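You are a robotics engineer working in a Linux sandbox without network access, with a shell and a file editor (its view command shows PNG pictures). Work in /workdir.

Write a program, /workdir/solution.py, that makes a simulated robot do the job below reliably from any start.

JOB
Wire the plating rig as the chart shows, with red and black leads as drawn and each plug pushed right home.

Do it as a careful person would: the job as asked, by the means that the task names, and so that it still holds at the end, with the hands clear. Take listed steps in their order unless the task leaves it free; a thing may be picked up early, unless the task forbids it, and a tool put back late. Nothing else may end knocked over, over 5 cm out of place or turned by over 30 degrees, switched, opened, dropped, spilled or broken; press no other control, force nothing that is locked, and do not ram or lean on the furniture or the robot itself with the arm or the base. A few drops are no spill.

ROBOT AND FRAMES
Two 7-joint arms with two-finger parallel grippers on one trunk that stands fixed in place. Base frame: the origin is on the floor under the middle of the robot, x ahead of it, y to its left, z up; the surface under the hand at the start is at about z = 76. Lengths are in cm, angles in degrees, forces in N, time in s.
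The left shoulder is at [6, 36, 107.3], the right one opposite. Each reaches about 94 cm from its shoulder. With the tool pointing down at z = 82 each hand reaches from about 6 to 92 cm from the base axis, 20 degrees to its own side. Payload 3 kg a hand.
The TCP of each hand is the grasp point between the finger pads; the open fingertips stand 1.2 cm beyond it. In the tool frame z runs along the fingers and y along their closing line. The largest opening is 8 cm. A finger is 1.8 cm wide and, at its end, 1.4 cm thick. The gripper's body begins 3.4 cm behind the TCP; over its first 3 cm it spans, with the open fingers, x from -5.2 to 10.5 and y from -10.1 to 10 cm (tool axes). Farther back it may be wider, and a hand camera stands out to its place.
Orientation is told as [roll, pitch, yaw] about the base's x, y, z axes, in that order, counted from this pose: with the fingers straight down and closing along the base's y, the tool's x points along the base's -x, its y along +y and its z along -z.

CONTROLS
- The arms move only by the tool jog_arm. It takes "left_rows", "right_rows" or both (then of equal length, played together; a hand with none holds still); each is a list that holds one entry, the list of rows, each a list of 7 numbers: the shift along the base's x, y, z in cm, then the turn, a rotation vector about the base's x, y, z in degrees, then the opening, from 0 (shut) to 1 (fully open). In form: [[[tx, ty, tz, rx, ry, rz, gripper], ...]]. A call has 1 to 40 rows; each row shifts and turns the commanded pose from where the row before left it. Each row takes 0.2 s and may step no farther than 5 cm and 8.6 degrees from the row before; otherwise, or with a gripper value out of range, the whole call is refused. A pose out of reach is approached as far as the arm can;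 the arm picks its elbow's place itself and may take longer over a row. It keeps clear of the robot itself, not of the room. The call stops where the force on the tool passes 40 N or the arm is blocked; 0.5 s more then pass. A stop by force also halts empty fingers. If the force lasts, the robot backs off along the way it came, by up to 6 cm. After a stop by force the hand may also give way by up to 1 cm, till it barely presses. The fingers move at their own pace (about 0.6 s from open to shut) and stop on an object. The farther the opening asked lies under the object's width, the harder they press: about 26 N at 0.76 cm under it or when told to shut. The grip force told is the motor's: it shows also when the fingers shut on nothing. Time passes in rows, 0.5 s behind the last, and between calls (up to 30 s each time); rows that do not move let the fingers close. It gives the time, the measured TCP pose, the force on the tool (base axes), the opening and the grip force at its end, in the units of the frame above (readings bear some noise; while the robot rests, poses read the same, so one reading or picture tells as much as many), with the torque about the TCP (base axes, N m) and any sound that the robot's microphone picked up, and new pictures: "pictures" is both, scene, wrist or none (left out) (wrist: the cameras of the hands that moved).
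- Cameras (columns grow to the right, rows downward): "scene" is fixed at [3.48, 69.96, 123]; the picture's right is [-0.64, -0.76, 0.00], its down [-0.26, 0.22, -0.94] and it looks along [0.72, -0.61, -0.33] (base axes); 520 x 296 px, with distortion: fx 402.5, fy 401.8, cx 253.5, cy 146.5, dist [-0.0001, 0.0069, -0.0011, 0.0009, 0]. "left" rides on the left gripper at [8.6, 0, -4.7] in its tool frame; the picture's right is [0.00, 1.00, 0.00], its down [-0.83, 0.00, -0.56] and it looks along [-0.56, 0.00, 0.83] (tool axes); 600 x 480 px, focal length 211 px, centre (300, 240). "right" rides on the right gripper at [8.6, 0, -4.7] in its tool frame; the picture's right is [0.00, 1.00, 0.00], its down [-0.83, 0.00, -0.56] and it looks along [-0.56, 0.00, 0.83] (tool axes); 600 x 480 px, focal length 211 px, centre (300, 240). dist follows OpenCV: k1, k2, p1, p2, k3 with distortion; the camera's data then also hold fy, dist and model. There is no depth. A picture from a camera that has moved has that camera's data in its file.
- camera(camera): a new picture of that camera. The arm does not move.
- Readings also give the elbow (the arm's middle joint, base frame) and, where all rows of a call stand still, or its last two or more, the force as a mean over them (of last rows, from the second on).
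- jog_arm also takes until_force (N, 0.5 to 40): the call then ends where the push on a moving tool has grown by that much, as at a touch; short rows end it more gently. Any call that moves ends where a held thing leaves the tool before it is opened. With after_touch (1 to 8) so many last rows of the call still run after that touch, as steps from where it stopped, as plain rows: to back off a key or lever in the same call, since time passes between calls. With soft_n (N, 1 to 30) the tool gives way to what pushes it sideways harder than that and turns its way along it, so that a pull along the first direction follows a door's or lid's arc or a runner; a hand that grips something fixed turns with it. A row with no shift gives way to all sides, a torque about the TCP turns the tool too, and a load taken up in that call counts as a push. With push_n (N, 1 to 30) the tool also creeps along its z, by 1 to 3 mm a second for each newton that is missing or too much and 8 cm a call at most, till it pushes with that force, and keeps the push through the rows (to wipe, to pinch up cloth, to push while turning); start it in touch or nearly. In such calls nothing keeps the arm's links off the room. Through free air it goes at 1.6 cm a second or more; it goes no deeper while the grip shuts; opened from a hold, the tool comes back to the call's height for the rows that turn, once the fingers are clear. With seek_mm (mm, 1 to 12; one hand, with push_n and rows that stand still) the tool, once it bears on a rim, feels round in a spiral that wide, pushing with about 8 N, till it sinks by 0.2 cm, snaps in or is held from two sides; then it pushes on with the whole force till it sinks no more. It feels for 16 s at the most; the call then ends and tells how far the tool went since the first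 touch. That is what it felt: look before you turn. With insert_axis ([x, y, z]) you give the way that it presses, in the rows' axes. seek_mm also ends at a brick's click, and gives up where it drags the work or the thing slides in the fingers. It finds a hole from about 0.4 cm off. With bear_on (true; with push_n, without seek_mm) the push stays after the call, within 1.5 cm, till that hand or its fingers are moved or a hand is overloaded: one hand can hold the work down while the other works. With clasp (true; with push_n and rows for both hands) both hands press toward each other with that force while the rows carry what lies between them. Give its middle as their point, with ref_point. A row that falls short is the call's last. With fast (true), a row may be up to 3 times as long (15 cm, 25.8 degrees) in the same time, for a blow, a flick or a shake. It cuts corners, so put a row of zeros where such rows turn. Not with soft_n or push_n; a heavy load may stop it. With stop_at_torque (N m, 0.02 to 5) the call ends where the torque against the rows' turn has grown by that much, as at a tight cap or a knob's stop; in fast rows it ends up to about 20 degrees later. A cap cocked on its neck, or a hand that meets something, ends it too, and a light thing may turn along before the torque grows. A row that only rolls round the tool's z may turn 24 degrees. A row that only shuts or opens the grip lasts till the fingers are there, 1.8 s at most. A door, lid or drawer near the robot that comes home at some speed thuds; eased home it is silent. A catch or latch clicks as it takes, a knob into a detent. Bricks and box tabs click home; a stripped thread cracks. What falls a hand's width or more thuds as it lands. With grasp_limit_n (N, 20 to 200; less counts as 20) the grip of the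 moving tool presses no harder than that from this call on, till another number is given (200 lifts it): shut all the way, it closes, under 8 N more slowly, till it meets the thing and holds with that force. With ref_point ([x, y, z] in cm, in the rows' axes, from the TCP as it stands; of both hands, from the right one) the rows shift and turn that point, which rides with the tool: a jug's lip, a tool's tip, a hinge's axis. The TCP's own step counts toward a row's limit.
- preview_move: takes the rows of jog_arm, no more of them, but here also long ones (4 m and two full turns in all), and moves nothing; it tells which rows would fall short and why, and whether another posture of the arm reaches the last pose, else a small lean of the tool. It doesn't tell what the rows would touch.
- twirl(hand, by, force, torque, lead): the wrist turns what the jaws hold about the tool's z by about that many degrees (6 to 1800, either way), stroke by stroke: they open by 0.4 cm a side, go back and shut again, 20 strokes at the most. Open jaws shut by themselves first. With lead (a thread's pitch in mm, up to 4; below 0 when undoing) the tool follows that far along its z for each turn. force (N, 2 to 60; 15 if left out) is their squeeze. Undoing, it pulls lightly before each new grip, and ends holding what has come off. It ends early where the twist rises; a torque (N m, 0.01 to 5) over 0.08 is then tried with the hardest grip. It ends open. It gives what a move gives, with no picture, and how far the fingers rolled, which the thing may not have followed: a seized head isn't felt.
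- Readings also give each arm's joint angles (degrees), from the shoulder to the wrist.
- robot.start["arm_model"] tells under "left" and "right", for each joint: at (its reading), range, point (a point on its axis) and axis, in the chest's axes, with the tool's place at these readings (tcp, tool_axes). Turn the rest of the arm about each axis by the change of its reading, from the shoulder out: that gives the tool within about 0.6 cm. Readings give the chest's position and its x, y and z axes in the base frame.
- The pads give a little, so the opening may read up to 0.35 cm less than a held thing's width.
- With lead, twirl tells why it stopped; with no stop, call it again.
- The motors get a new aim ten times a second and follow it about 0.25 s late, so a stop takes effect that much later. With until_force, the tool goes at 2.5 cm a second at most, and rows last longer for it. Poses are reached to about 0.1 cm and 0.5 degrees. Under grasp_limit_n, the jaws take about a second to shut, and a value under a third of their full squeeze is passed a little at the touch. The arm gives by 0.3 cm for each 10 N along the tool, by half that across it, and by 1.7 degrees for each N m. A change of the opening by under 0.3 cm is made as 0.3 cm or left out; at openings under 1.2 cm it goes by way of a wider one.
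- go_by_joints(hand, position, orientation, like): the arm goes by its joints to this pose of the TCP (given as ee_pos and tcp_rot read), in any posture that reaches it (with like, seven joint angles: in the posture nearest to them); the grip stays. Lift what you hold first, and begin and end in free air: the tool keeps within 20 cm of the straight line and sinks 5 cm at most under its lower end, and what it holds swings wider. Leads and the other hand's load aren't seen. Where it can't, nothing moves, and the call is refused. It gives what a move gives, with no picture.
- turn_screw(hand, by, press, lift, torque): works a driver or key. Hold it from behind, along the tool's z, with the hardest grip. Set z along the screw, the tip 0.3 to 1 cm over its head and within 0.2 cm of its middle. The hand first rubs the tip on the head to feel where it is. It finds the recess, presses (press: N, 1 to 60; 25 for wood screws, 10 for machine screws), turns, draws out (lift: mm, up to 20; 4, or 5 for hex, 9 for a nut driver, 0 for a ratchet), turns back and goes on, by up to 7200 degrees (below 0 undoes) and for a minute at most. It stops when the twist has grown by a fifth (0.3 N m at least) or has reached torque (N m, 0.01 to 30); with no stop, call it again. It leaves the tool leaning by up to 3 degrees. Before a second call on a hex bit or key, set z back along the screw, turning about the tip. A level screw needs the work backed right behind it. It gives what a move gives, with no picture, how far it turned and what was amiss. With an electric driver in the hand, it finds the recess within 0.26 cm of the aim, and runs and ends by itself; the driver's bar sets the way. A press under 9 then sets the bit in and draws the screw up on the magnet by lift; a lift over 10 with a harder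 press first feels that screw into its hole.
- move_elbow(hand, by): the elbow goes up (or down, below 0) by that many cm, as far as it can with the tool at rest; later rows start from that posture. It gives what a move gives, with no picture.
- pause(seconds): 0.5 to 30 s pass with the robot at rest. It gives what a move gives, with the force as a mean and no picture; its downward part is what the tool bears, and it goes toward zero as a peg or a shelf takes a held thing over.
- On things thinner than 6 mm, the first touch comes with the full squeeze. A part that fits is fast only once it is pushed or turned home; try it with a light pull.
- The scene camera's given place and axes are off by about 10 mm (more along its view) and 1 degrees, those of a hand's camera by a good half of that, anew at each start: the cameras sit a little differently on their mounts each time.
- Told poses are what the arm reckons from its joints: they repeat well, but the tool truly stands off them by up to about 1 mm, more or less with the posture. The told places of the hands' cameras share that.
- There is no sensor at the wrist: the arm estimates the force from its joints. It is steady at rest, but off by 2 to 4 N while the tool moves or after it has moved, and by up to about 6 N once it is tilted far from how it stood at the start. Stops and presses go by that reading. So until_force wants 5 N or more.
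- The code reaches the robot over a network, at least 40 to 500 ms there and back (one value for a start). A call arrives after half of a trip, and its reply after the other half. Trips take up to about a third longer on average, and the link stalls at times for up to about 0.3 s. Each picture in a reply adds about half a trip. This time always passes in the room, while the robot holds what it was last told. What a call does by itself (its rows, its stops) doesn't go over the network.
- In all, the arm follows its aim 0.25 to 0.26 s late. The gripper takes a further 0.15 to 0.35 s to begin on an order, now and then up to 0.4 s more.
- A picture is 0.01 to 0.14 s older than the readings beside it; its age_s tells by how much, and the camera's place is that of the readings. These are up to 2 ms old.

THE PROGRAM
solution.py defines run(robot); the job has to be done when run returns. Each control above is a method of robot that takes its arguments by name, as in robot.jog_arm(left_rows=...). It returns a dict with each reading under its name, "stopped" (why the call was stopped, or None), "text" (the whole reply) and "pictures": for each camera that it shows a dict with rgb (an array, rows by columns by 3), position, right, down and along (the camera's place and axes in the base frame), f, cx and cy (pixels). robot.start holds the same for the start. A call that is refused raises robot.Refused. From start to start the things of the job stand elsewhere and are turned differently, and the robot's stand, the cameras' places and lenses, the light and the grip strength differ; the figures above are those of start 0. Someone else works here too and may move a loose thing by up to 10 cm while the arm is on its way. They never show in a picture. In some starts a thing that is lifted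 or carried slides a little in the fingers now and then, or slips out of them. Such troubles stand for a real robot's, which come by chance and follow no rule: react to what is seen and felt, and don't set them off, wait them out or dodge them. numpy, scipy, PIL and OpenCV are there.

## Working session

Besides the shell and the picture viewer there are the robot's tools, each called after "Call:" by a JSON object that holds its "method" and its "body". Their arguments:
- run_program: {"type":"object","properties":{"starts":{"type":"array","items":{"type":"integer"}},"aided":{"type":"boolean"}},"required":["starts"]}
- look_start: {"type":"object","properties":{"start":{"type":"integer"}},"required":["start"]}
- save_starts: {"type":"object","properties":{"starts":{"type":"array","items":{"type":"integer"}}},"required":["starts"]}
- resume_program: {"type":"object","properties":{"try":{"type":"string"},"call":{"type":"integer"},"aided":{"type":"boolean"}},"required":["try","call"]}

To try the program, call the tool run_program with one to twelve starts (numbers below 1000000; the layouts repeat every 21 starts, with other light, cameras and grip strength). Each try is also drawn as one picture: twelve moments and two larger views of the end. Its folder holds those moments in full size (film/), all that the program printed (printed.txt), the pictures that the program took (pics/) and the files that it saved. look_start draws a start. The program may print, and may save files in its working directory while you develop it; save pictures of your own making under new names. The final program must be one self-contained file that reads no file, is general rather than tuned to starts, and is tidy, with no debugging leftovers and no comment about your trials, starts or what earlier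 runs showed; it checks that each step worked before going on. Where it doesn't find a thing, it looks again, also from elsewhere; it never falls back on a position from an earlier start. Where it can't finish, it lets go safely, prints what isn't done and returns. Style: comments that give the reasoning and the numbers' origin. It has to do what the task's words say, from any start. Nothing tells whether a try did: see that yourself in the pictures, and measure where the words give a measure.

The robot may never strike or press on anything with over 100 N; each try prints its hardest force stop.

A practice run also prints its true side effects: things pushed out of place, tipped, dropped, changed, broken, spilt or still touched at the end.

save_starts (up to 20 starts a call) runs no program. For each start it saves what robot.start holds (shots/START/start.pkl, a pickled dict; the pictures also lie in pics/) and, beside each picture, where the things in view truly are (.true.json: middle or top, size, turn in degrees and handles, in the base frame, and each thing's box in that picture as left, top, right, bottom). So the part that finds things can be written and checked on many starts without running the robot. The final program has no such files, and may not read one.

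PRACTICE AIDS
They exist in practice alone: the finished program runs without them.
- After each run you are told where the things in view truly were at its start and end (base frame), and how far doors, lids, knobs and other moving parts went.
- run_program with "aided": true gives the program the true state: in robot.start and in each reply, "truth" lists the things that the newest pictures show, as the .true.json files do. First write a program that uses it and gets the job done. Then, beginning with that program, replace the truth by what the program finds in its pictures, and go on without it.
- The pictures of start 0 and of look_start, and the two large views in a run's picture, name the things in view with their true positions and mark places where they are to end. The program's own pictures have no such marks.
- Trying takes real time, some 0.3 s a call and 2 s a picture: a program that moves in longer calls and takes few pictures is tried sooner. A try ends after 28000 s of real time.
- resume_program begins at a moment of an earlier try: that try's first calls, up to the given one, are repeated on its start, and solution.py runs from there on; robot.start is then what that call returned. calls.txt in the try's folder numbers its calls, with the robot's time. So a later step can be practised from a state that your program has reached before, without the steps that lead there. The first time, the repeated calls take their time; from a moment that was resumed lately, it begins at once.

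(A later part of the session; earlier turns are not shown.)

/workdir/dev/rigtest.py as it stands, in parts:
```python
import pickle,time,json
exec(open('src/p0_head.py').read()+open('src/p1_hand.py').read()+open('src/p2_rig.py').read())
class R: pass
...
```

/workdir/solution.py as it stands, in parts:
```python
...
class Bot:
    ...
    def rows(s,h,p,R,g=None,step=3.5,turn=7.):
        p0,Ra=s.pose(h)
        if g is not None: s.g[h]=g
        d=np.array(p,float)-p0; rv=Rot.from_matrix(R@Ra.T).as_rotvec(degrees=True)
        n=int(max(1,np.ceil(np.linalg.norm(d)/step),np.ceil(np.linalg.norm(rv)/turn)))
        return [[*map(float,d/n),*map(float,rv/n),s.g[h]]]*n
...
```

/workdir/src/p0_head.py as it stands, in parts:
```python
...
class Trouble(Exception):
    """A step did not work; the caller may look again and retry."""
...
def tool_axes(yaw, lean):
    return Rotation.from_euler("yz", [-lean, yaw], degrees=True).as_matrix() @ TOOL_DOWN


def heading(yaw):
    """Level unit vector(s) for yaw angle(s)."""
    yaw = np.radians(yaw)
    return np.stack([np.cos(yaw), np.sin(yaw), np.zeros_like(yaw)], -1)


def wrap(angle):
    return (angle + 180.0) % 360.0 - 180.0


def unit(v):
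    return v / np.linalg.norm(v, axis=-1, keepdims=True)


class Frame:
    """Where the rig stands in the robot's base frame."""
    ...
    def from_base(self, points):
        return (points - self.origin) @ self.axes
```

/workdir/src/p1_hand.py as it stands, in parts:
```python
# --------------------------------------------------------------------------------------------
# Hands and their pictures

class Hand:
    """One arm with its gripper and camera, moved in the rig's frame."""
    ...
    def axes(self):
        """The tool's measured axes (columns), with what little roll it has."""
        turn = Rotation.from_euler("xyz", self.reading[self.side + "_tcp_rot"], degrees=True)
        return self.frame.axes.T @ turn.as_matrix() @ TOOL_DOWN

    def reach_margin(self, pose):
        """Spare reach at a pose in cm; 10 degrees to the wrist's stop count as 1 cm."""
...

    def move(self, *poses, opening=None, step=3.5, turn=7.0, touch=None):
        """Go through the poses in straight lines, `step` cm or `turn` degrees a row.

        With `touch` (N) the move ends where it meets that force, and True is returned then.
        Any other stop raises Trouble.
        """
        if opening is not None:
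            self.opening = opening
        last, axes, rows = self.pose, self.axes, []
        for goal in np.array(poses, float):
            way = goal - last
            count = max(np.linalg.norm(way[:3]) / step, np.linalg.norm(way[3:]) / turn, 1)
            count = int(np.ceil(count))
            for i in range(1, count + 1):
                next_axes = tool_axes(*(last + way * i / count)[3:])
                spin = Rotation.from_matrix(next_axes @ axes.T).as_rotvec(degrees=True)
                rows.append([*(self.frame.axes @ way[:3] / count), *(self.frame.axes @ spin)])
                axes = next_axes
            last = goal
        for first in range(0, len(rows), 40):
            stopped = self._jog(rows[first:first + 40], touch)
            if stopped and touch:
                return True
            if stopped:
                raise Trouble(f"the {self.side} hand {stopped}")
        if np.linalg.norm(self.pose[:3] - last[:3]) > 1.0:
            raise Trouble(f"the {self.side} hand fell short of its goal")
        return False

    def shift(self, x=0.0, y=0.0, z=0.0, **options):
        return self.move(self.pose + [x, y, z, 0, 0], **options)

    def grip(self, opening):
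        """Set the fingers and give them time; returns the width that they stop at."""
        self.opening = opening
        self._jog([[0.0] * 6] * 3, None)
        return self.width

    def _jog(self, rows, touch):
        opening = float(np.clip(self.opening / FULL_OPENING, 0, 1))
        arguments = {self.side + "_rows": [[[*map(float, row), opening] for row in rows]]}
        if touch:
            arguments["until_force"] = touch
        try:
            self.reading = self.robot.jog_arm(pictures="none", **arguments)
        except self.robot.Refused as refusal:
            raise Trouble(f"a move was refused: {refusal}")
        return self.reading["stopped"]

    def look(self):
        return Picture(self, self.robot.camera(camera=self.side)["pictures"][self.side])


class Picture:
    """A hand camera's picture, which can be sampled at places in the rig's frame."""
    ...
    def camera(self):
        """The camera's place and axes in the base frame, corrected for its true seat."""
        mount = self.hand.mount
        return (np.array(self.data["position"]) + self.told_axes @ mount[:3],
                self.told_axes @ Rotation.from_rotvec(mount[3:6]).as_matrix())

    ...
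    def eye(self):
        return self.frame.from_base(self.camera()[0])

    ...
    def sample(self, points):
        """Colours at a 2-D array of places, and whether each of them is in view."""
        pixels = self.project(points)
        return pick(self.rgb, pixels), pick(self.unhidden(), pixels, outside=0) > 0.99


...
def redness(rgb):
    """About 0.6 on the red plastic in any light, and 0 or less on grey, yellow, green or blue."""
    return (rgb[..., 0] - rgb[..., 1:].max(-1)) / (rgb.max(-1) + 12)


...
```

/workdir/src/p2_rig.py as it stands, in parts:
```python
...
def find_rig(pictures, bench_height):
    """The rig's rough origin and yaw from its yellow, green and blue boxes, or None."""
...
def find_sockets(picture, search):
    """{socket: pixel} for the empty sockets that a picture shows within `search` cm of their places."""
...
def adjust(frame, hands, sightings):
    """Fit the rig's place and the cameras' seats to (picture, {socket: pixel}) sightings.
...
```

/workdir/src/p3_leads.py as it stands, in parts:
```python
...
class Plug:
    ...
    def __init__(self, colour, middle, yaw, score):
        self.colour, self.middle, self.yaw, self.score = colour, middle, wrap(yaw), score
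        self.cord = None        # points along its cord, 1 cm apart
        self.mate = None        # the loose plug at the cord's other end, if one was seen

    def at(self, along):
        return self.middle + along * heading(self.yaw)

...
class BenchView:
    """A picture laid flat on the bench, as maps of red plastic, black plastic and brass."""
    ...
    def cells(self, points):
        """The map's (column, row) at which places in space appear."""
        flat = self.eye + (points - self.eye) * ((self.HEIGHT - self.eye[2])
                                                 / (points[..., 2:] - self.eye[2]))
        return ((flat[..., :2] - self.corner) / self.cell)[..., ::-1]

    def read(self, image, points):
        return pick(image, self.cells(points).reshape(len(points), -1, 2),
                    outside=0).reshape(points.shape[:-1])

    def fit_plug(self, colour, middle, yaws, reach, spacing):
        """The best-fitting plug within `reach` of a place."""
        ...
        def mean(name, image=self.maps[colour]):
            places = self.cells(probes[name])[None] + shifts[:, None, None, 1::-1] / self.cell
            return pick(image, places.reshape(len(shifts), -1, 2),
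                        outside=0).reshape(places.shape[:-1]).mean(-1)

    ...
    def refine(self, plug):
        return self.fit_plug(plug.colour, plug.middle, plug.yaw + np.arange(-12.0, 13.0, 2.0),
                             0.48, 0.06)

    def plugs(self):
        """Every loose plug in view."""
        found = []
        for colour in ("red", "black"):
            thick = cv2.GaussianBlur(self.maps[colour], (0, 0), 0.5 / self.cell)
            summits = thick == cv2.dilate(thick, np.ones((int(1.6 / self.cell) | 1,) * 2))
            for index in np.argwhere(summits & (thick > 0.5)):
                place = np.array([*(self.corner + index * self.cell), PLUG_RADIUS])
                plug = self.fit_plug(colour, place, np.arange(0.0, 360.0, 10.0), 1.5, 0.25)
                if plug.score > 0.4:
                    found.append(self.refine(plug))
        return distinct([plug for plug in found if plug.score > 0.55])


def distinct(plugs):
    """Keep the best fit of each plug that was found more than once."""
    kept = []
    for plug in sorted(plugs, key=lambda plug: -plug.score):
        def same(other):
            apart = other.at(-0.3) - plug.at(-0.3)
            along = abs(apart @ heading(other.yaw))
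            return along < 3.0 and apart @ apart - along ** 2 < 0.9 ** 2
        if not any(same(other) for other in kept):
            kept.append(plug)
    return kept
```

View /workdir/dev/a.png

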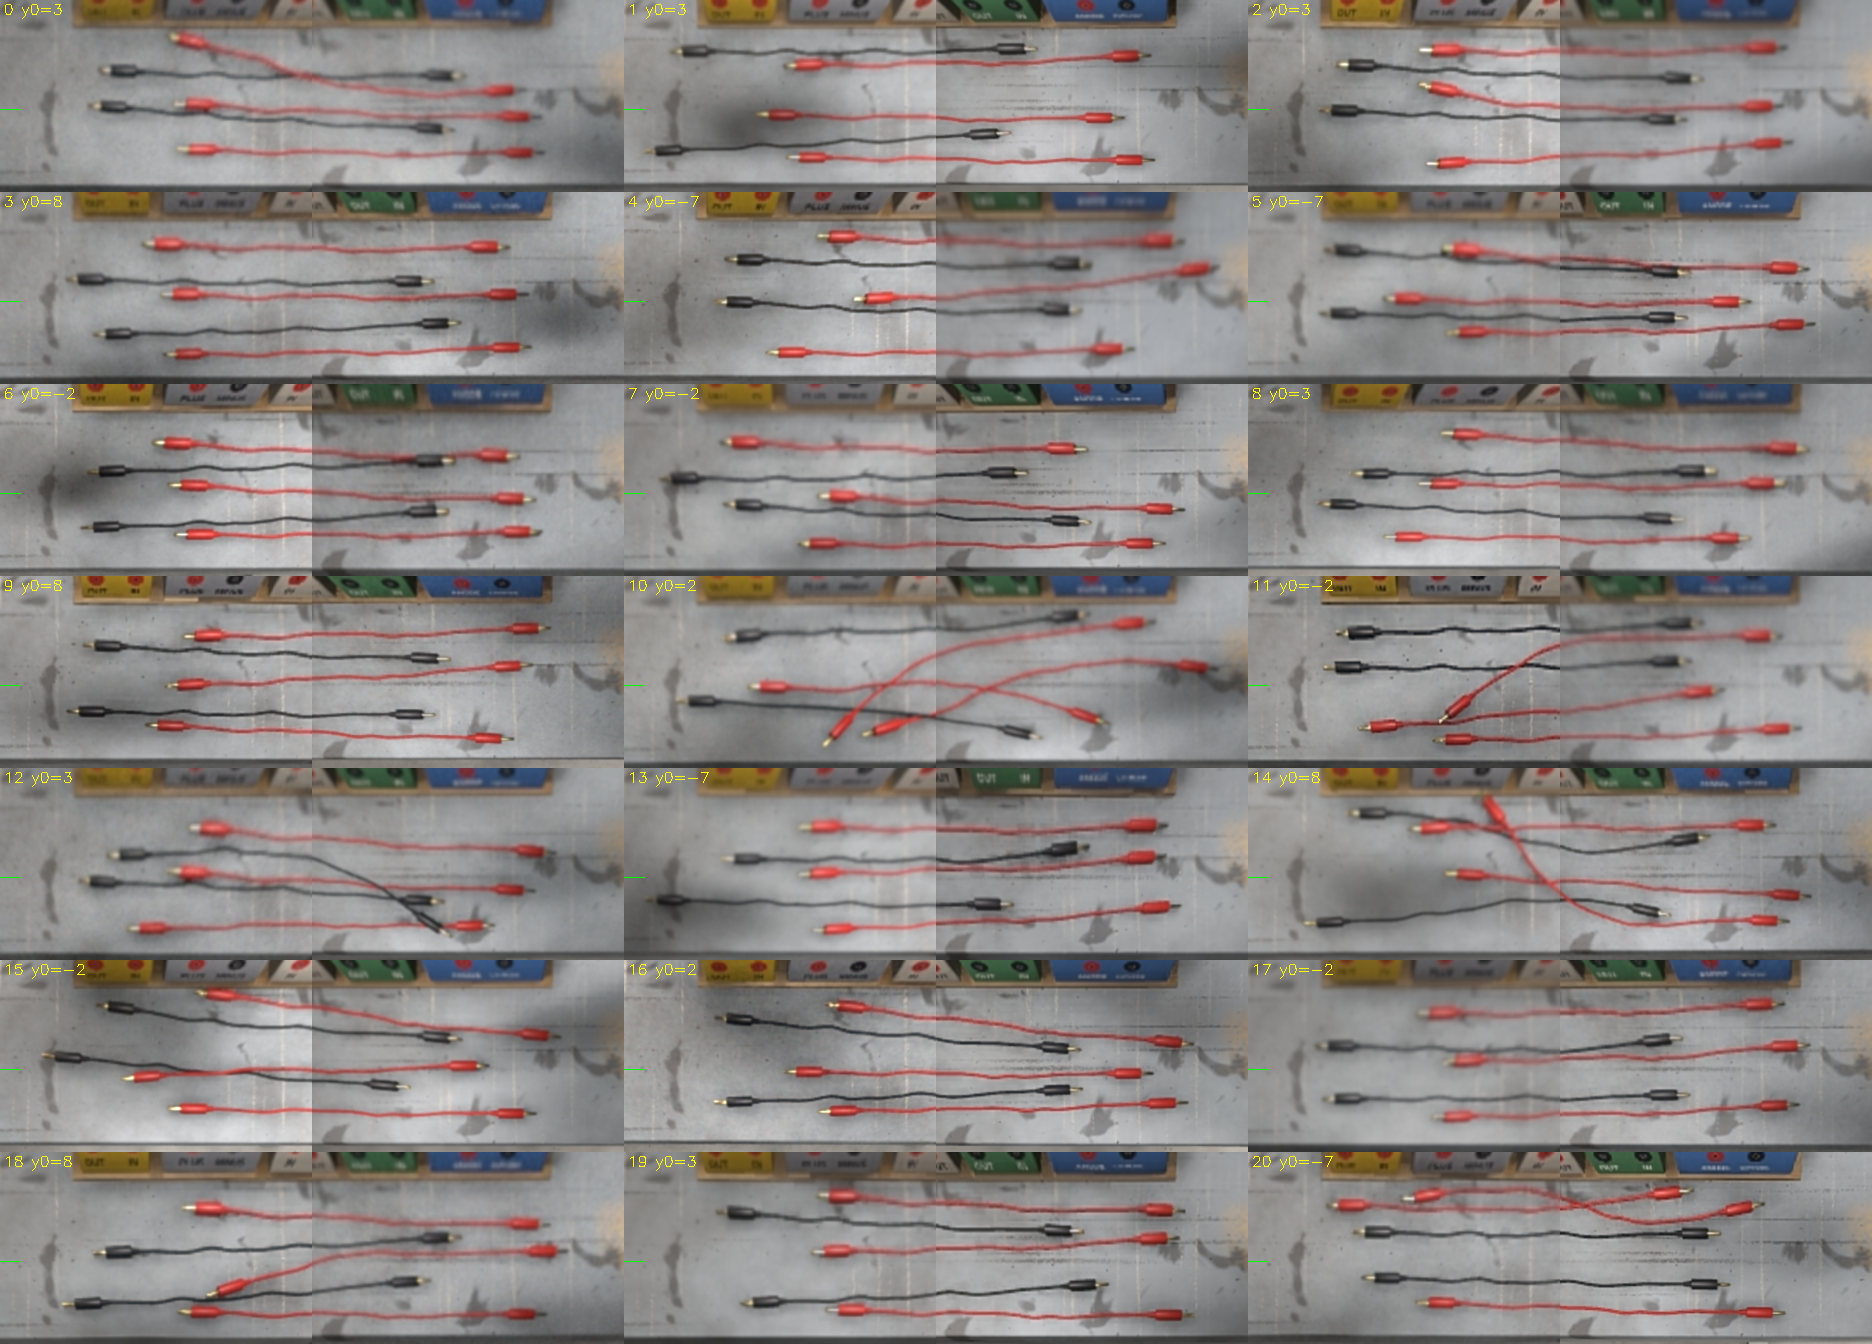

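```bash
cd /workdir; python3 - <<'E'
s=open('src/p3_leads.py').read()
s=s.replace("""        self.cord = None        # points along its cord, 1 cm apart
        self.mate = None        # the loose plug at the cord's other end, if one was seen
""","""        self.view = None        # the BenchView that shows it
""")
old=s[s.index("    def plugs(self):"):s.index("def distinct")]
new='''    def plugs(self, filled):
        """Every loose plug in view; `filled` are the sockets that hold one already."""
        found = []
        for colour in ("red", "black"):
            thick = cv2.GaussianBlur(self.maps[colour], (0, 0), 0.5 / self.cell)
            summits = thick == cv2.dilate(thick, np.ones((int(1.6 / self.cell) | 1,) * 2))
            for index in np.argwhere(summits & (thick > 0.5)):
                place = np.array([*(self.corner + index * self.cell), PLUG_RADIUS])
                plug = self.fit_plug(colour, place, np.arange(0.0, 360.0, 10.0), 1.5, 0.25)
                if plug.score > 0.4:
                    found.append(self.refine(plug))
        for socket in filled:
            seated = self.cells(SOCKETS[socket] + [[-1.0, 0, 0], [-3.0, 0, 0]])
            found = [plug for plug in found if self.cell * np.linalg.norm(
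                seated - self.cells(plug.middle), axis=1).min() > 1.8]
        for plug in found:
            plug.view = self
        return distinct([plug for plug in found if plug.score > 0.6])

    def clutter(self, place, yaw, alongs, asides):
        """0 to 1: how much of a cord or plug lies on a patch of the bench."""
        along, aside = (g[..., None] for g in np.meshgrid(alongs, asides))
        points = np.array([*place[:2], 0.3]) + along * heading(yaw) + aside * heading(yaw + 90)
        # Stains on the bench reach about half way to black.
        found = np.maximum(self.read(self.maps["red"], points) * 2 - 0.4,
                           self.read(self.maps["black"], points) * 2.5 - 1.0)
        return np.sort(np.clip(found, 0, 1), axis=None)[-len(alongs):].mean()

    def trace(self, colour, start, yaw, length):
        """Follow a cord in steps of 1 cm, keeping the 500 best guesses.

        Yields, after each step, the guesses' paths, headings and costs.  A step over bare
        bench costs 1, one out of sight 0.6, and sharp bends cost extra.
        """
        turns = np.array([-20.0, -11.0, -5.0, 0.0, 5.0, 11.0, 20.0])
        image = self.maps[colour] + 0.4 * (1 - self.visible)
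        paths, yaws, costs = np.array([[start]]), np.array([yaw]), np.zeros(1)
        for _ in range(length):
            yaws = (yaws[:, None] + turns).ravel()
            parents = np.repeat(np.arange(len(paths)), len(turns))
            ends = paths[parents, -1] + heading(yaws)
            seen = self.read(image, np.stack([ends, ends - 0.5 * heading(yaws)], 1)).mean(1)
            costs = (costs[:, None] + 0.4 * (turns / 20) ** 2).ravel() + 1 - seen
            order = costs.argsort()
            states = np.round(np.c_[ends[order, :2] / 0.25, yaws[order] / 8])
            best = order[np.sort(np.unique(states, axis=0, return_index=True)[1])[:500]]
            paths = np.concatenate([paths[parents[best]], ends[best, None]], 1)
            yaws, costs = yaws[best], costs[best]
            yield paths, yaws, costs

    def cord(self, plug, length):
        """Points 1 cm apart along a loose plug's cord, from the plug's tail on."""
        start = np.array([*plug.at(PLUG_TAIL)[:2], CORD_RADIUS])
        *_, (paths, _, _) = self.trace(plug.colour, start, plug.yaw + 180, length)
        return paths[0]

    def other_end(self, socket, plugs):
        """Which of the loose plugs hangs on the cord that comes out of a socket, or None."""
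        tail = SOCKETS[socket] + [PLUG_TAIL - BODY_FRONT, 0, 0]
        start = np.array([*(self.corner + self.cells(tail)[::-1] * self.cell), self.HEIGHT])
        colour = SOCKET_COLOURS[socket]
        best, best_cost = None, 0.85
        steps = self.trace(colour, start, 180.0, round(CORD_LENGTH) + 6)
        for length, (paths, yaws, costs) in enumerate(steps, 1):
            for plug in (plug for plug in plugs if plug.colour == colour):
                miss = np.linalg.norm((paths[:, -1] - plug.at(PLUG_TAIL))[:, :2], axis=1)
                cost = (costs + 2 * miss + np.abs(wrap(yaws - plug.yaw)) / 15).min()
                # The cord's raised end looks up to 4 cm longer or shorter than it is.
                cost = cost / length + 0.05 * max(abs(length - CORD_LENGTH) - 4, 0)
                if cost < best_cost:
                    best, best_cost = plug, cost
        return best


'''
s=s.replace(old,new)
s+='''

def gap_at(picture, socket):
    """How far the plug in a socket stands out from home, or None if the socket holds none.

    The measure is the rear edge of the plug's body, seen from above against the bench.
    """
    cell = 0.04
    along = np.arange(-6.0, -1.2, cell)
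    view = unit(SOCKETS[socket] + [-3.2, 0, 0] - picture.eye)
    side = unit(np.cross([1.0, 0, 0], view))
    # At a slant the outline ends at the far rim of the body's end face.
    depth = 0.45 * np.sign(view[0]) * unit(view * [0, 1, 1])
    asides = np.array([-1.15, -0.45, 0.0, 0.45, 1.15])[:, None, None]
    points = SOCKETS[socket] + depth + along[:, None] * [1, 0, 0] + asides * side
    rgb, _ = picture.sample(points)
    shade = 2 * redness(rgb) if SOCKET_COLOURS[socket] == "red" else -np.log(rgb.mean(-1) + 8)
    body = cv2.GaussianBlur(shade[[1, 3]].mean(0)[None], (0, 0), 0.08 / cell)[0]
    near, far = round(0.2 / cell), round(0.8 / cell)
    steps = body[2 * near:] - body[:-2 * near]
    edge = near + steps[:-far].argmax()
    inside = shade[:, edge + near:edge + near + far].mean(1)
    if inside[1:4].mean() - inside[[0, 4]].mean() < 0.3:
        return None
    return BODY_REAR - BODY_FRONT - along[edge]
'''
open('src/p3_leads.py','w').write(s)
s=open('src/p1_hand.py').read()
s=s.replace("step=3.5, turn=7.0","step=4.5, turn=8.0")
s=s.replace('''    def _jog(self, rows, touch):
        opening = float(np.clip(self.opening / FULL_OPENING, 0, 1))
        arguments = {self.side + "_rows": [[[*map(float, row), opening] for row in rows]]}
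        if touch:
            arguments["until_force"] = touch
        try:
            self.reading = self.robot.jog_arm(pictures="none", **arguments)
''','''    def seek(self, radius_mm, force):
        """Feel round for a hole while pushing along the rig's x."""
        self._jog([[0.0] * 6] * 3, seek_mm=radius_mm, push_n=force,
                  insert_axis=[*map(float, self.frame.axes[:, 0])])

    def _jog(self, rows, **options):
        opening = float(np.clip(self.opening / FULL_OPENING, 0, 1))
        options[self.side + "_rows"] = [[[*map(float, row), opening] for row in rows]]
        try:
            self.reading = self.robot.jog_arm(pictures="none", **options)
''')
s=s.replace("self._jog(rows[first:first + 40], touch)",'self._jog(rows[first:first + 40], **({"until_force": touch} if touch else {}))')
s=s.replace("self._jog([[0.0] * 6] * 3, None)","self._jog([[0.0] * 6] * 3)")
open('src/p1_hand.py','w').write(s)
E
cat > src/p4_grips.py <<'E'


# --------------------------------------------------------------------------------------------
# Where a hand fits, and how it can hold a plug

FLY_Z = 12.5        # fingertips above everything on the rig
CARRY_Z = 7.5       # a held plug passes over finished cords, yet has no way to fall
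PICK_OPENING = 2.6  # 6 mm to spare on each side of a plug
PLUG_LEAN = 22.0    # the least lean at which the hand stays off the instruments at a socket


def fingertip_drop(lean):
    """How far the fingers' lowest corner lies under the TCP."""
    return 1.23 * np.cos(np.radians(lean)) + 0.87 * np.sin(np.radians(abs(lean)))


def hand_shape(opening):
    """Points that fill the hand, in the tool's axes."""
    half = opening / 2
    parts = [(-0.9, 0.9, half + 1.4, -1.0, 1.2), (-1.1, 1.1, half + 2.7, -3.4, -1.0),   # fingers
             (-2.5, 2.5, 10.1, -9.0, -3.4),                                             # body
             (-5.2, -2.5, 2.5, -9.0, -4.3), (2.5, 10.5, 2.5, -9.0, -5.0)]     # bracket, camera
    return np.concatenate([
        np.stack(np.meshgrid(*[np.linspace(a, b, int((b - a) / 1.2) + 2) for a, b in
                               ((x0, x1), (-y, y), (z0, z1))]), -1).reshape(-1, 3)
        for x0, x1, y, z0, z1 in parts])


OPEN_HAND, SHUT_HAND = hand_shape(PICK_OPENING), hand_shape(0.0)


def fits(pose, filled, shape=OPEN_HAND, margin=0.5):
    """Whether the hand at a pose keeps off the rig and the plugs in the `filled` sockets."""
    x, y, z = (shape @ tool_axes(*pose[3:]).T + pose[:3]).T
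    plugs = [(-4.5, SOCKETS[k, 1] - 0.7, SOCKETS[k, 1] + 0.7, SOCKET_Z + 0.7) for k in filled]
    return not any(((x > front - margin) & (y > right - margin) & (y < left + margin)
                    & (z < top + margin)).any() for front, right, left, top in OBSTACLES + plugs)


def at_height(pose, z):
    return np.array([*pose[:2], z, *pose[3:]])


class Grip:
    """A way to hold a plug.  Only with the pin away from the camera can it be plugged in."""

    def __init__(self, hand, backwards, lean):
        self.hand, self.backwards, self.lean = hand, backwards, lean
        # The pads take the rear half of the body, so that they stay off the instrument's front.
        self.along = -0.3 if backwards else -1.1
        # The TCP's height over the plug's axis, with the fingertips 1 mm off the bench.
        self.rise = fingertip_drop(lean) + 0.1 - PLUG_RADIUS

    def pose(self, middle, yaw):
        """The hand's pose when the plug is level at that place and yaw."""
        place = np.array(middle) + self.along * heading(yaw) + [0, 0, self.rise]
        return np.array([*place, wrap(yaw + 180 * self.backwards), self.lean])

    def socket_pose(self, socket, gap):
        """The hand's pose when the plug's body is `gap` short of a socket."""
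        return self.pose(SOCKETS[socket] - [BODY_FRONT + gap, 0, 0], 0.0)

    def reaches(self, pose, spare=0.5):
        return min(self.hand.reach_margin(pose),
                   self.hand.reach_margin(at_height(pose, FLY_Z))) > spare

    def serves(self, socket):
        return (not self.backwards and self.lean == PLUG_LEAN
                and self.reaches(self.socket_pose(socket, 0.0), 1.0))


def crowding(plug):
    """0 to 1: how much lies where the fingers have to come down beside a plug."""
    asides = np.arange(1.05, PICK_OPENING / 2 + 1.55, 0.15)
    return plug.view.clutter(plug.at(-0.9), plug.yaw, np.linspace(-0.9, 0.9, 7),
                             np.r_[-asides, asides])
E
cat > src/p5_job.py <<'E'


# --------------------------------------------------------------------------------------------
# The job

# The chart's five leads, as the sockets that they join; the right-hand one is plugged first.
CHART = [(9, 7), (8, 5), (6, 3), (4, 0), (2, 1)]
LANES = [-16.0, -12.0, -8.0, -4.0]      # x of the lanes: 4 cm leave room for a finger
WORK_X = -14.0                          # here the hand fits at any yaw, well inside the edge


class Job:
    def __init__(self, robot):
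        self.robot, self.frame = robot, Frame()
        self.left, self.right = self.hands = [Hand(robot, side, self.frame)
                                              for side in ("left", "right")]
        self.filled = set()     # sockets that were seen to hold a plug

    # ---- Getting about and looking

    def park(self, hand):
        """Lift a hand and take it out to its own side, away from the bench."""
        rest = np.array([*self.frame.from_base(np.array([48.0, 52.0 * hand.sign, 108.0])), 0, 0])
        if np.linalg.norm(hand.pose[:3] - rest[:3]) > 3:
            hand.move(at_height(hand.pose, max(hand.pose[2], FLY_Z + 3)), rest)

    def fly(self, hand, pose, opening=PICK_OPENING):
        """Take an empty hand to a pose by a way above the rig, with the other one parked."""
        self.park(self.right if hand is self.left else self.left)
        way = [at_height(p, FLY_Z) for p in (hand.pose, pose) if p[2] < FLY_Z - 0.5]
        hand.move(*way, pose, opening=opening)

    def busy_hand(self, *poses):
        """A hand and one of the poses that it reaches; the hand that is nearer goes first."""
        for hand in sorted(self.hands, key=lambda hand: abs(hand.pose[1] - poses[0][1])):
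            for pose in poses:
                if hand.reach_margin(pose) > 1.0:
                    return hand, np.array(pose, float)
        raise Trouble("no hand reaches the place to look from")

    def survey(self, y, attempt=0):
        """A view of the bench for 35 cm on both sides of y; later attempts look from elsewhere."""
        y += (0, 7, -7)[attempt % 3]
        z = (22.0, 27.0)[attempt // 3 % 2]
        hand, pose = self.busy_hand([-7, y, z, 0, 0], [-10, y, z, 0, 0], [-13, y, z, 0, 5])
        self.fly(hand, pose)
        return BenchView(hand.look(), ((BENCH_EDGE - 1, 9), (y - 40, y + 40)), 0.125)

    def loose_plugs(self, ys, attempt):
        """The plugs seen from above these places, each from the picture taken nearest to it."""
        if abs(self.left.pose[1] - ys[-1]) < abs(self.left.pose[1] - ys[0]):
            ys = ys[::-1]
        plugs = [plug for y in ys for plug in self.survey(y, attempt).plugs(self.filled)]
        plugs.sort(key=lambda plug: abs(plug.middle[1] - plug.view.eye[1]) / 100 - plug.score)
        return [plug for i, plug in enumerate(plugs) if not any(
            other.view is not plug.view and other.colour == plug.colour
            and np.linalg.norm(other.middle - plug.middle) < 1.5 for other in plugs[:i])]

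    # ---- Setting up

    def calibrate(self):
        pictures = [Picture(hand, self.robot.start["pictures"][hand.side]) for hand in self.hands]
        found = find_rig(pictures, 76.0)
        self.frame.place(*found)
        for search in (4.0, 2.0, 1.0):
            sightings = [(picture, find_sockets(picture, search)) for picture in pictures]
            adjust(self.frame, self.hands, sightings)
        for hand in (self.right, self.left):
            for x, y, z, yaw, lean in [(-10, 18, 22, 0, -10), (-10, 14, 15, -40, 0),
                                       (-9, 14, 8, 0, 20), (-11, 10, 14, 40, 0)]:
                self.fly(hand, np.array([x, y * hand.sign, z, yaw * hand.sign, lean]))
                pictures.append(hand.look())
                sightings.append((pictures[-1], find_sockets(pictures[-1], 2.0)))
                adjust(self.frame, self.hands, sightings)
        sightings = [(picture, find_sockets(picture, 0.6)) for picture in pictures]
        miss = adjust(self.frame, self.hands, sightings)
        print(f"rig at {np.round(self.frame.origin, 2)}, yaw {self.frame.yaw:.2f}; "
              f"{sum(len(found) for _, found in sightings)} sightings, {miss:.2f} px")

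    # ---- Handling one plug

    def grips(self, middle, yaw, hands=None):
        """The grips by which a plug lying there can be taken, the best for plugging in first."""
        found = []
        for backwards, lean in ((False, PLUG_LEAN), (False, 0.0), (True, 0.0), (True, PLUG_LEAN)):
            grips = [Grip(hand, backwards, lean) for hand in hands or self.hands]
            pose = grips[0].pose(middle, yaw)
            grips = [grip for grip in grips if grip.reaches(pose)]
            if grips and fits(pose, self.filled):
                found += sorted(grips, key=lambda grip: -grip.hand.reach_margin(pose))
        return found

    def take(self, grip, plug):
        """Look at a plug again from close by, then grasp it and lift it."""
        hand = grip.hand
        self.fly(hand, at_height(grip.pose(plug.middle, plug.yaw), FLY_Z))
        view = BenchView(hand.look(), [(c - 9, c + 9) for c in plug.middle[:2]], 0.08)
        seen = [other for other in view.plugs(self.filled) if other.colour == plug.colour
                and np.linalg.norm(other.middle - plug.middle) < 1.5
                and abs(wrap(other.yaw - plug.yaw)) < 25]
        if not seen:
            raise Trouble(f"the {plug} is no longer there")
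        pose = grip.pose(seen[0].middle, seen[0].yaw)
        if not fits(pose, self.filled, margin=0.2):
            raise Trouble(f"the {plug} lies too near the rig")
        hand.move(at_height(pose, CARRY_Z), pose + [0, 0, 2, 0, 0], step=3.0)
        if hand.move(pose, step=0.5, touch=7) and hand.pose[2] > pose[2] + 0.5:
            raise Trouble(f"a finger came down on something beside the {plug}")
        width = hand.grip(0.0)
        # The pads give by about 1 mm.
        if abs(width - (2 * PLUG_RADIUS - 0.1)) > 0.22:
            hand.grip(PICK_OPENING)
            raise Trouble(f"the fingers shut to {width} cm on the {plug}")
        grip.rise = hand.pose[2] - PLUG_RADIUS
        self.carry(hand, at_height(hand.pose, CARRY_Z), step=2.0)

    def carry(self, hand, *poses, step=3.0):
        hand.move(*poses, step=step, turn=6.0)
        if hand.width < 0.8:
            raise Trouble("the plug slipped out of the fingers")

    def put_down(self, hand, pose, *by_way_of):
        self.carry(hand, *by_way_of, at_height(pose, CARRY_Z), pose + [0, 0, 2, 0, 0])
        hand.move(pose + [0, 0, 0.2, 0, 0], step=0.5, touch=7)
        hand.grip(PICK_OPENING)
        hand.move(at_height(hand.pose, FLY_Z))

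    def rake(self, plug):
        """Draw a plug away from the rig by its cord, with the shut fingertips as a hook."""
        best = None
        for back, point in enumerate(plug.view.cord(plug, 12)):
            for behind in (2.0, 1.6, 1.25):
                for lean in (10.0, 20.0, 28.0):
                    # The fingertips' middle lies 1.2 cm beyond the TCP.
                    tips = point + [behind, 0, 0]
                    pose = np.array([tips[0] - 1.2 * np.sin(np.radians(lean)), tips[1],
                                     fingertip_drop(lean) + 0.1, 0, lean])
                    hand = max(self.hands, key=lambda hand: hand.reach_margin(pose)
                               - 0.1 * abs(hand.pose[1] - pose[1]))
                    if hand.reach_margin(pose) < 0.5 or not fits(pose, self.filled, SHUT_HAND, 0.25):
                        continue
                    cost = (10 * plug.view.clutter(tips, 90.0, np.linspace(-1.5, 1.5, 9),
                                                   np.linspace(-0.95, 0.95, 11))
                            + 0.4 * abs(back - 1) - behind + lean / 30)
                    if best is None or cost < best[0]:
                        best = cost, hand, pose
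        if best is None:
            raise Trouble(f"there is no room behind the {plug}")
        _, hand, pose = best
        self.fly(hand, pose + [0, 0, 2, 0, 0], opening=0.0)
        hand.move(pose, step=0.5, touch=7)
        end = np.array([WORK_X + 0.5, pose[1], pose[2], 0, pose[4]])
        hand.move(end, step=1.2)
        hand.move(end + [0.5, 0, 1, 0, 0], at_height(end, FLY_Z))

    def recover(self, trouble):
        """Report a trouble, set down whatever is held, and lift both hands."""
        print("trouble:", trouble)
        for hand in self.hands:
            try:
                if hand.opening == 0 and hand.width > 0.3:
                    hand.shift(x=-2.5, step=1.0)
                    pose = hand.pose
                    pose[0], pose[2] = min(pose[0], WORK_X + 2), fingertip_drop(pose[4]) + 0.1
                    self.put_down(hand, pose)
            except Trouble as further:
                print("trouble:", further)
            if hand.pose[2] < FLY_Z - 0.5:
                try:
                    hand.grip(PICK_OPENING if hand.width > 0.3 else 0.0)
                    hand.move(at_height(hand.pose, FLY_Z), step=2.0)
                except Trouble as further:
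                    print("trouble:", further)

    # ---- Clearing the strip in front of the rig

    def lane_end(self, grip, x):
        """The farthest pose in a lane at which this grip can lay a lead's head, or None."""
        # The bench is bare up to y = 90; from y = 70 on the lead's tail clears the rig.
        for y in np.arange(82.0 if x < -10 else 76.0, 66.0, -2.0):
            for yaw in (90.0, 75.0, 105.0, 60.0, 120.0):
                pose = grip.pose([x, y, PLUG_RADIUS], yaw)
                if grip.reaches(pose) and fits(pose, self.filled):
                    return pose
        return None

    def clear_strip(self):
        """Pull all leads but one into the lanes, each by the plug at its left end."""
        lanes = list(LANES)
        for attempt in range(24):
            try:
                heads = [plug for plug in self.loose_plugs([12, 45], 0)
                         if 0 < plug.yaw < 180 and plug.middle[1] < 58]
                print("heads:", ", ".join(f"{p} {p.yaw:.0f} s{p.score:.2f} c{crowding(p):.2f}" for p in heads))
                if len(heads) <= 1:
                    return
                heads.sort(key=lambda plug: plug.middle[0] + 12 * crowding(plug)
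                           + 40 * max(0.8 - plug.score, 0))
                plug = heads[0]
                # Red leads are needed last, so they get the far lanes.
                lane = lanes[-1] if plug.colour == "red" else lanes[min(1, len(lanes) - 1)] \
                    if LANES[1] in lanes and LANES[0] in lanes else lanes[0]
                ways = [(grip, self.lane_end(grip, lane))
                        for grip in self.grips(plug.middle, plug.yaw, [self.left])]
                ways = [way for way in ways if way[1] is not None]
                if not ways:
                    print("raking the", plug)
                    self.rake(plug)
                    continue
                grip, end = max(ways, key=lambda way: round(way[1][1] / 4))
                print("laying the", plug, "in the lane at", lane, grip.backwards, grip.lean, np.round(end, 1))
                self.take(grip, plug)
                entry = at_height(grip.pose([lane + 0.25 * (lane - plug.middle[0]), 36, 0], 90.0), CARRY_Z)
                self.put_down(self.left, end, *([entry] if plug.middle[1] < 32 else []))
                lanes.remove(lane)
                if not lanes:
                    return
            except Trouble as trouble:
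                self.recover(trouble)


def run(robot):
    job = Job(robot)
    job.calibrate()
    job.clear_strip()
    job.loose_plugs([-10, 25, 60], 0)
E
cat > dev/dbg.py <<'E'


# ---- development wrapper
import pickle as _pk, time as _tm
_LOG=[]
_look0=Hand.look
def _look(self):
    r=self.robot.camera(camera=self.side)
    p=Picture(self, r["pictures"][self.side])
    _LOG.append(dict(side=self.side,data=dict(p.data),tcp=p.tcp,tool=p.tool,width=p.width,mount=self.mount.copy(),origin=self.frame.origin.copy(),yaw=self.frame.yaw,truth=r.get('truth'),clock=r.get('clock'),call=len(_CALLS),rgb=p.data['rgb'],tag=str(len(_CALLS))))
    _CALLS.append('look %s #%d'%(self.side,len(_LOG)-1))
    return p
Hand.look=_look
_CALLS=[]
_jog0=Hand._jog
def _jog(self,rows,**o):
    o0=dict(o)
    s=_jog0(self,rows,**o); r=self.reading
    snd=[l for l in r['text'].split('\n') if 'sound' in l.lower() or 'seek' in l.lower()]
    _CALLS.append('%s n%d %s -> %s w%.2f F%s t%.1f %s %s'%(self.side,len(rows),o0,np.round(self.pose,2).tolist(),self.width,r[self.side+'_force'],r['clock'],s or '',snd or ''))
    return s
Hand._jog=_jog
_print=print
def print(*a):
    _CALLS.append('## '+' '.join(map(str,a))); 
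    if not str(a[0]).startswith('heads'): _print(*a)
_run0=run
def run(robot):
    try: _run0(robot)
    finally:
        for l in _LOG: l.pop('rgb')
        _pk.dump(_LOG,open('log.pkl','wb')); open('trace.txt','w').write('\n'.join(_CALLS)+'\n')
E
cat > dev/mk.sh <<'E'
#!/bin/bash
cd /workdir; cat src/p*.py $@ > solution.py; python3 -m py_compile solution.py && rm -rf __pycache__
E
chmod +x dev/mk.sh; dev/mk.sh dev/dbg.py
```

```text
(no output)
```

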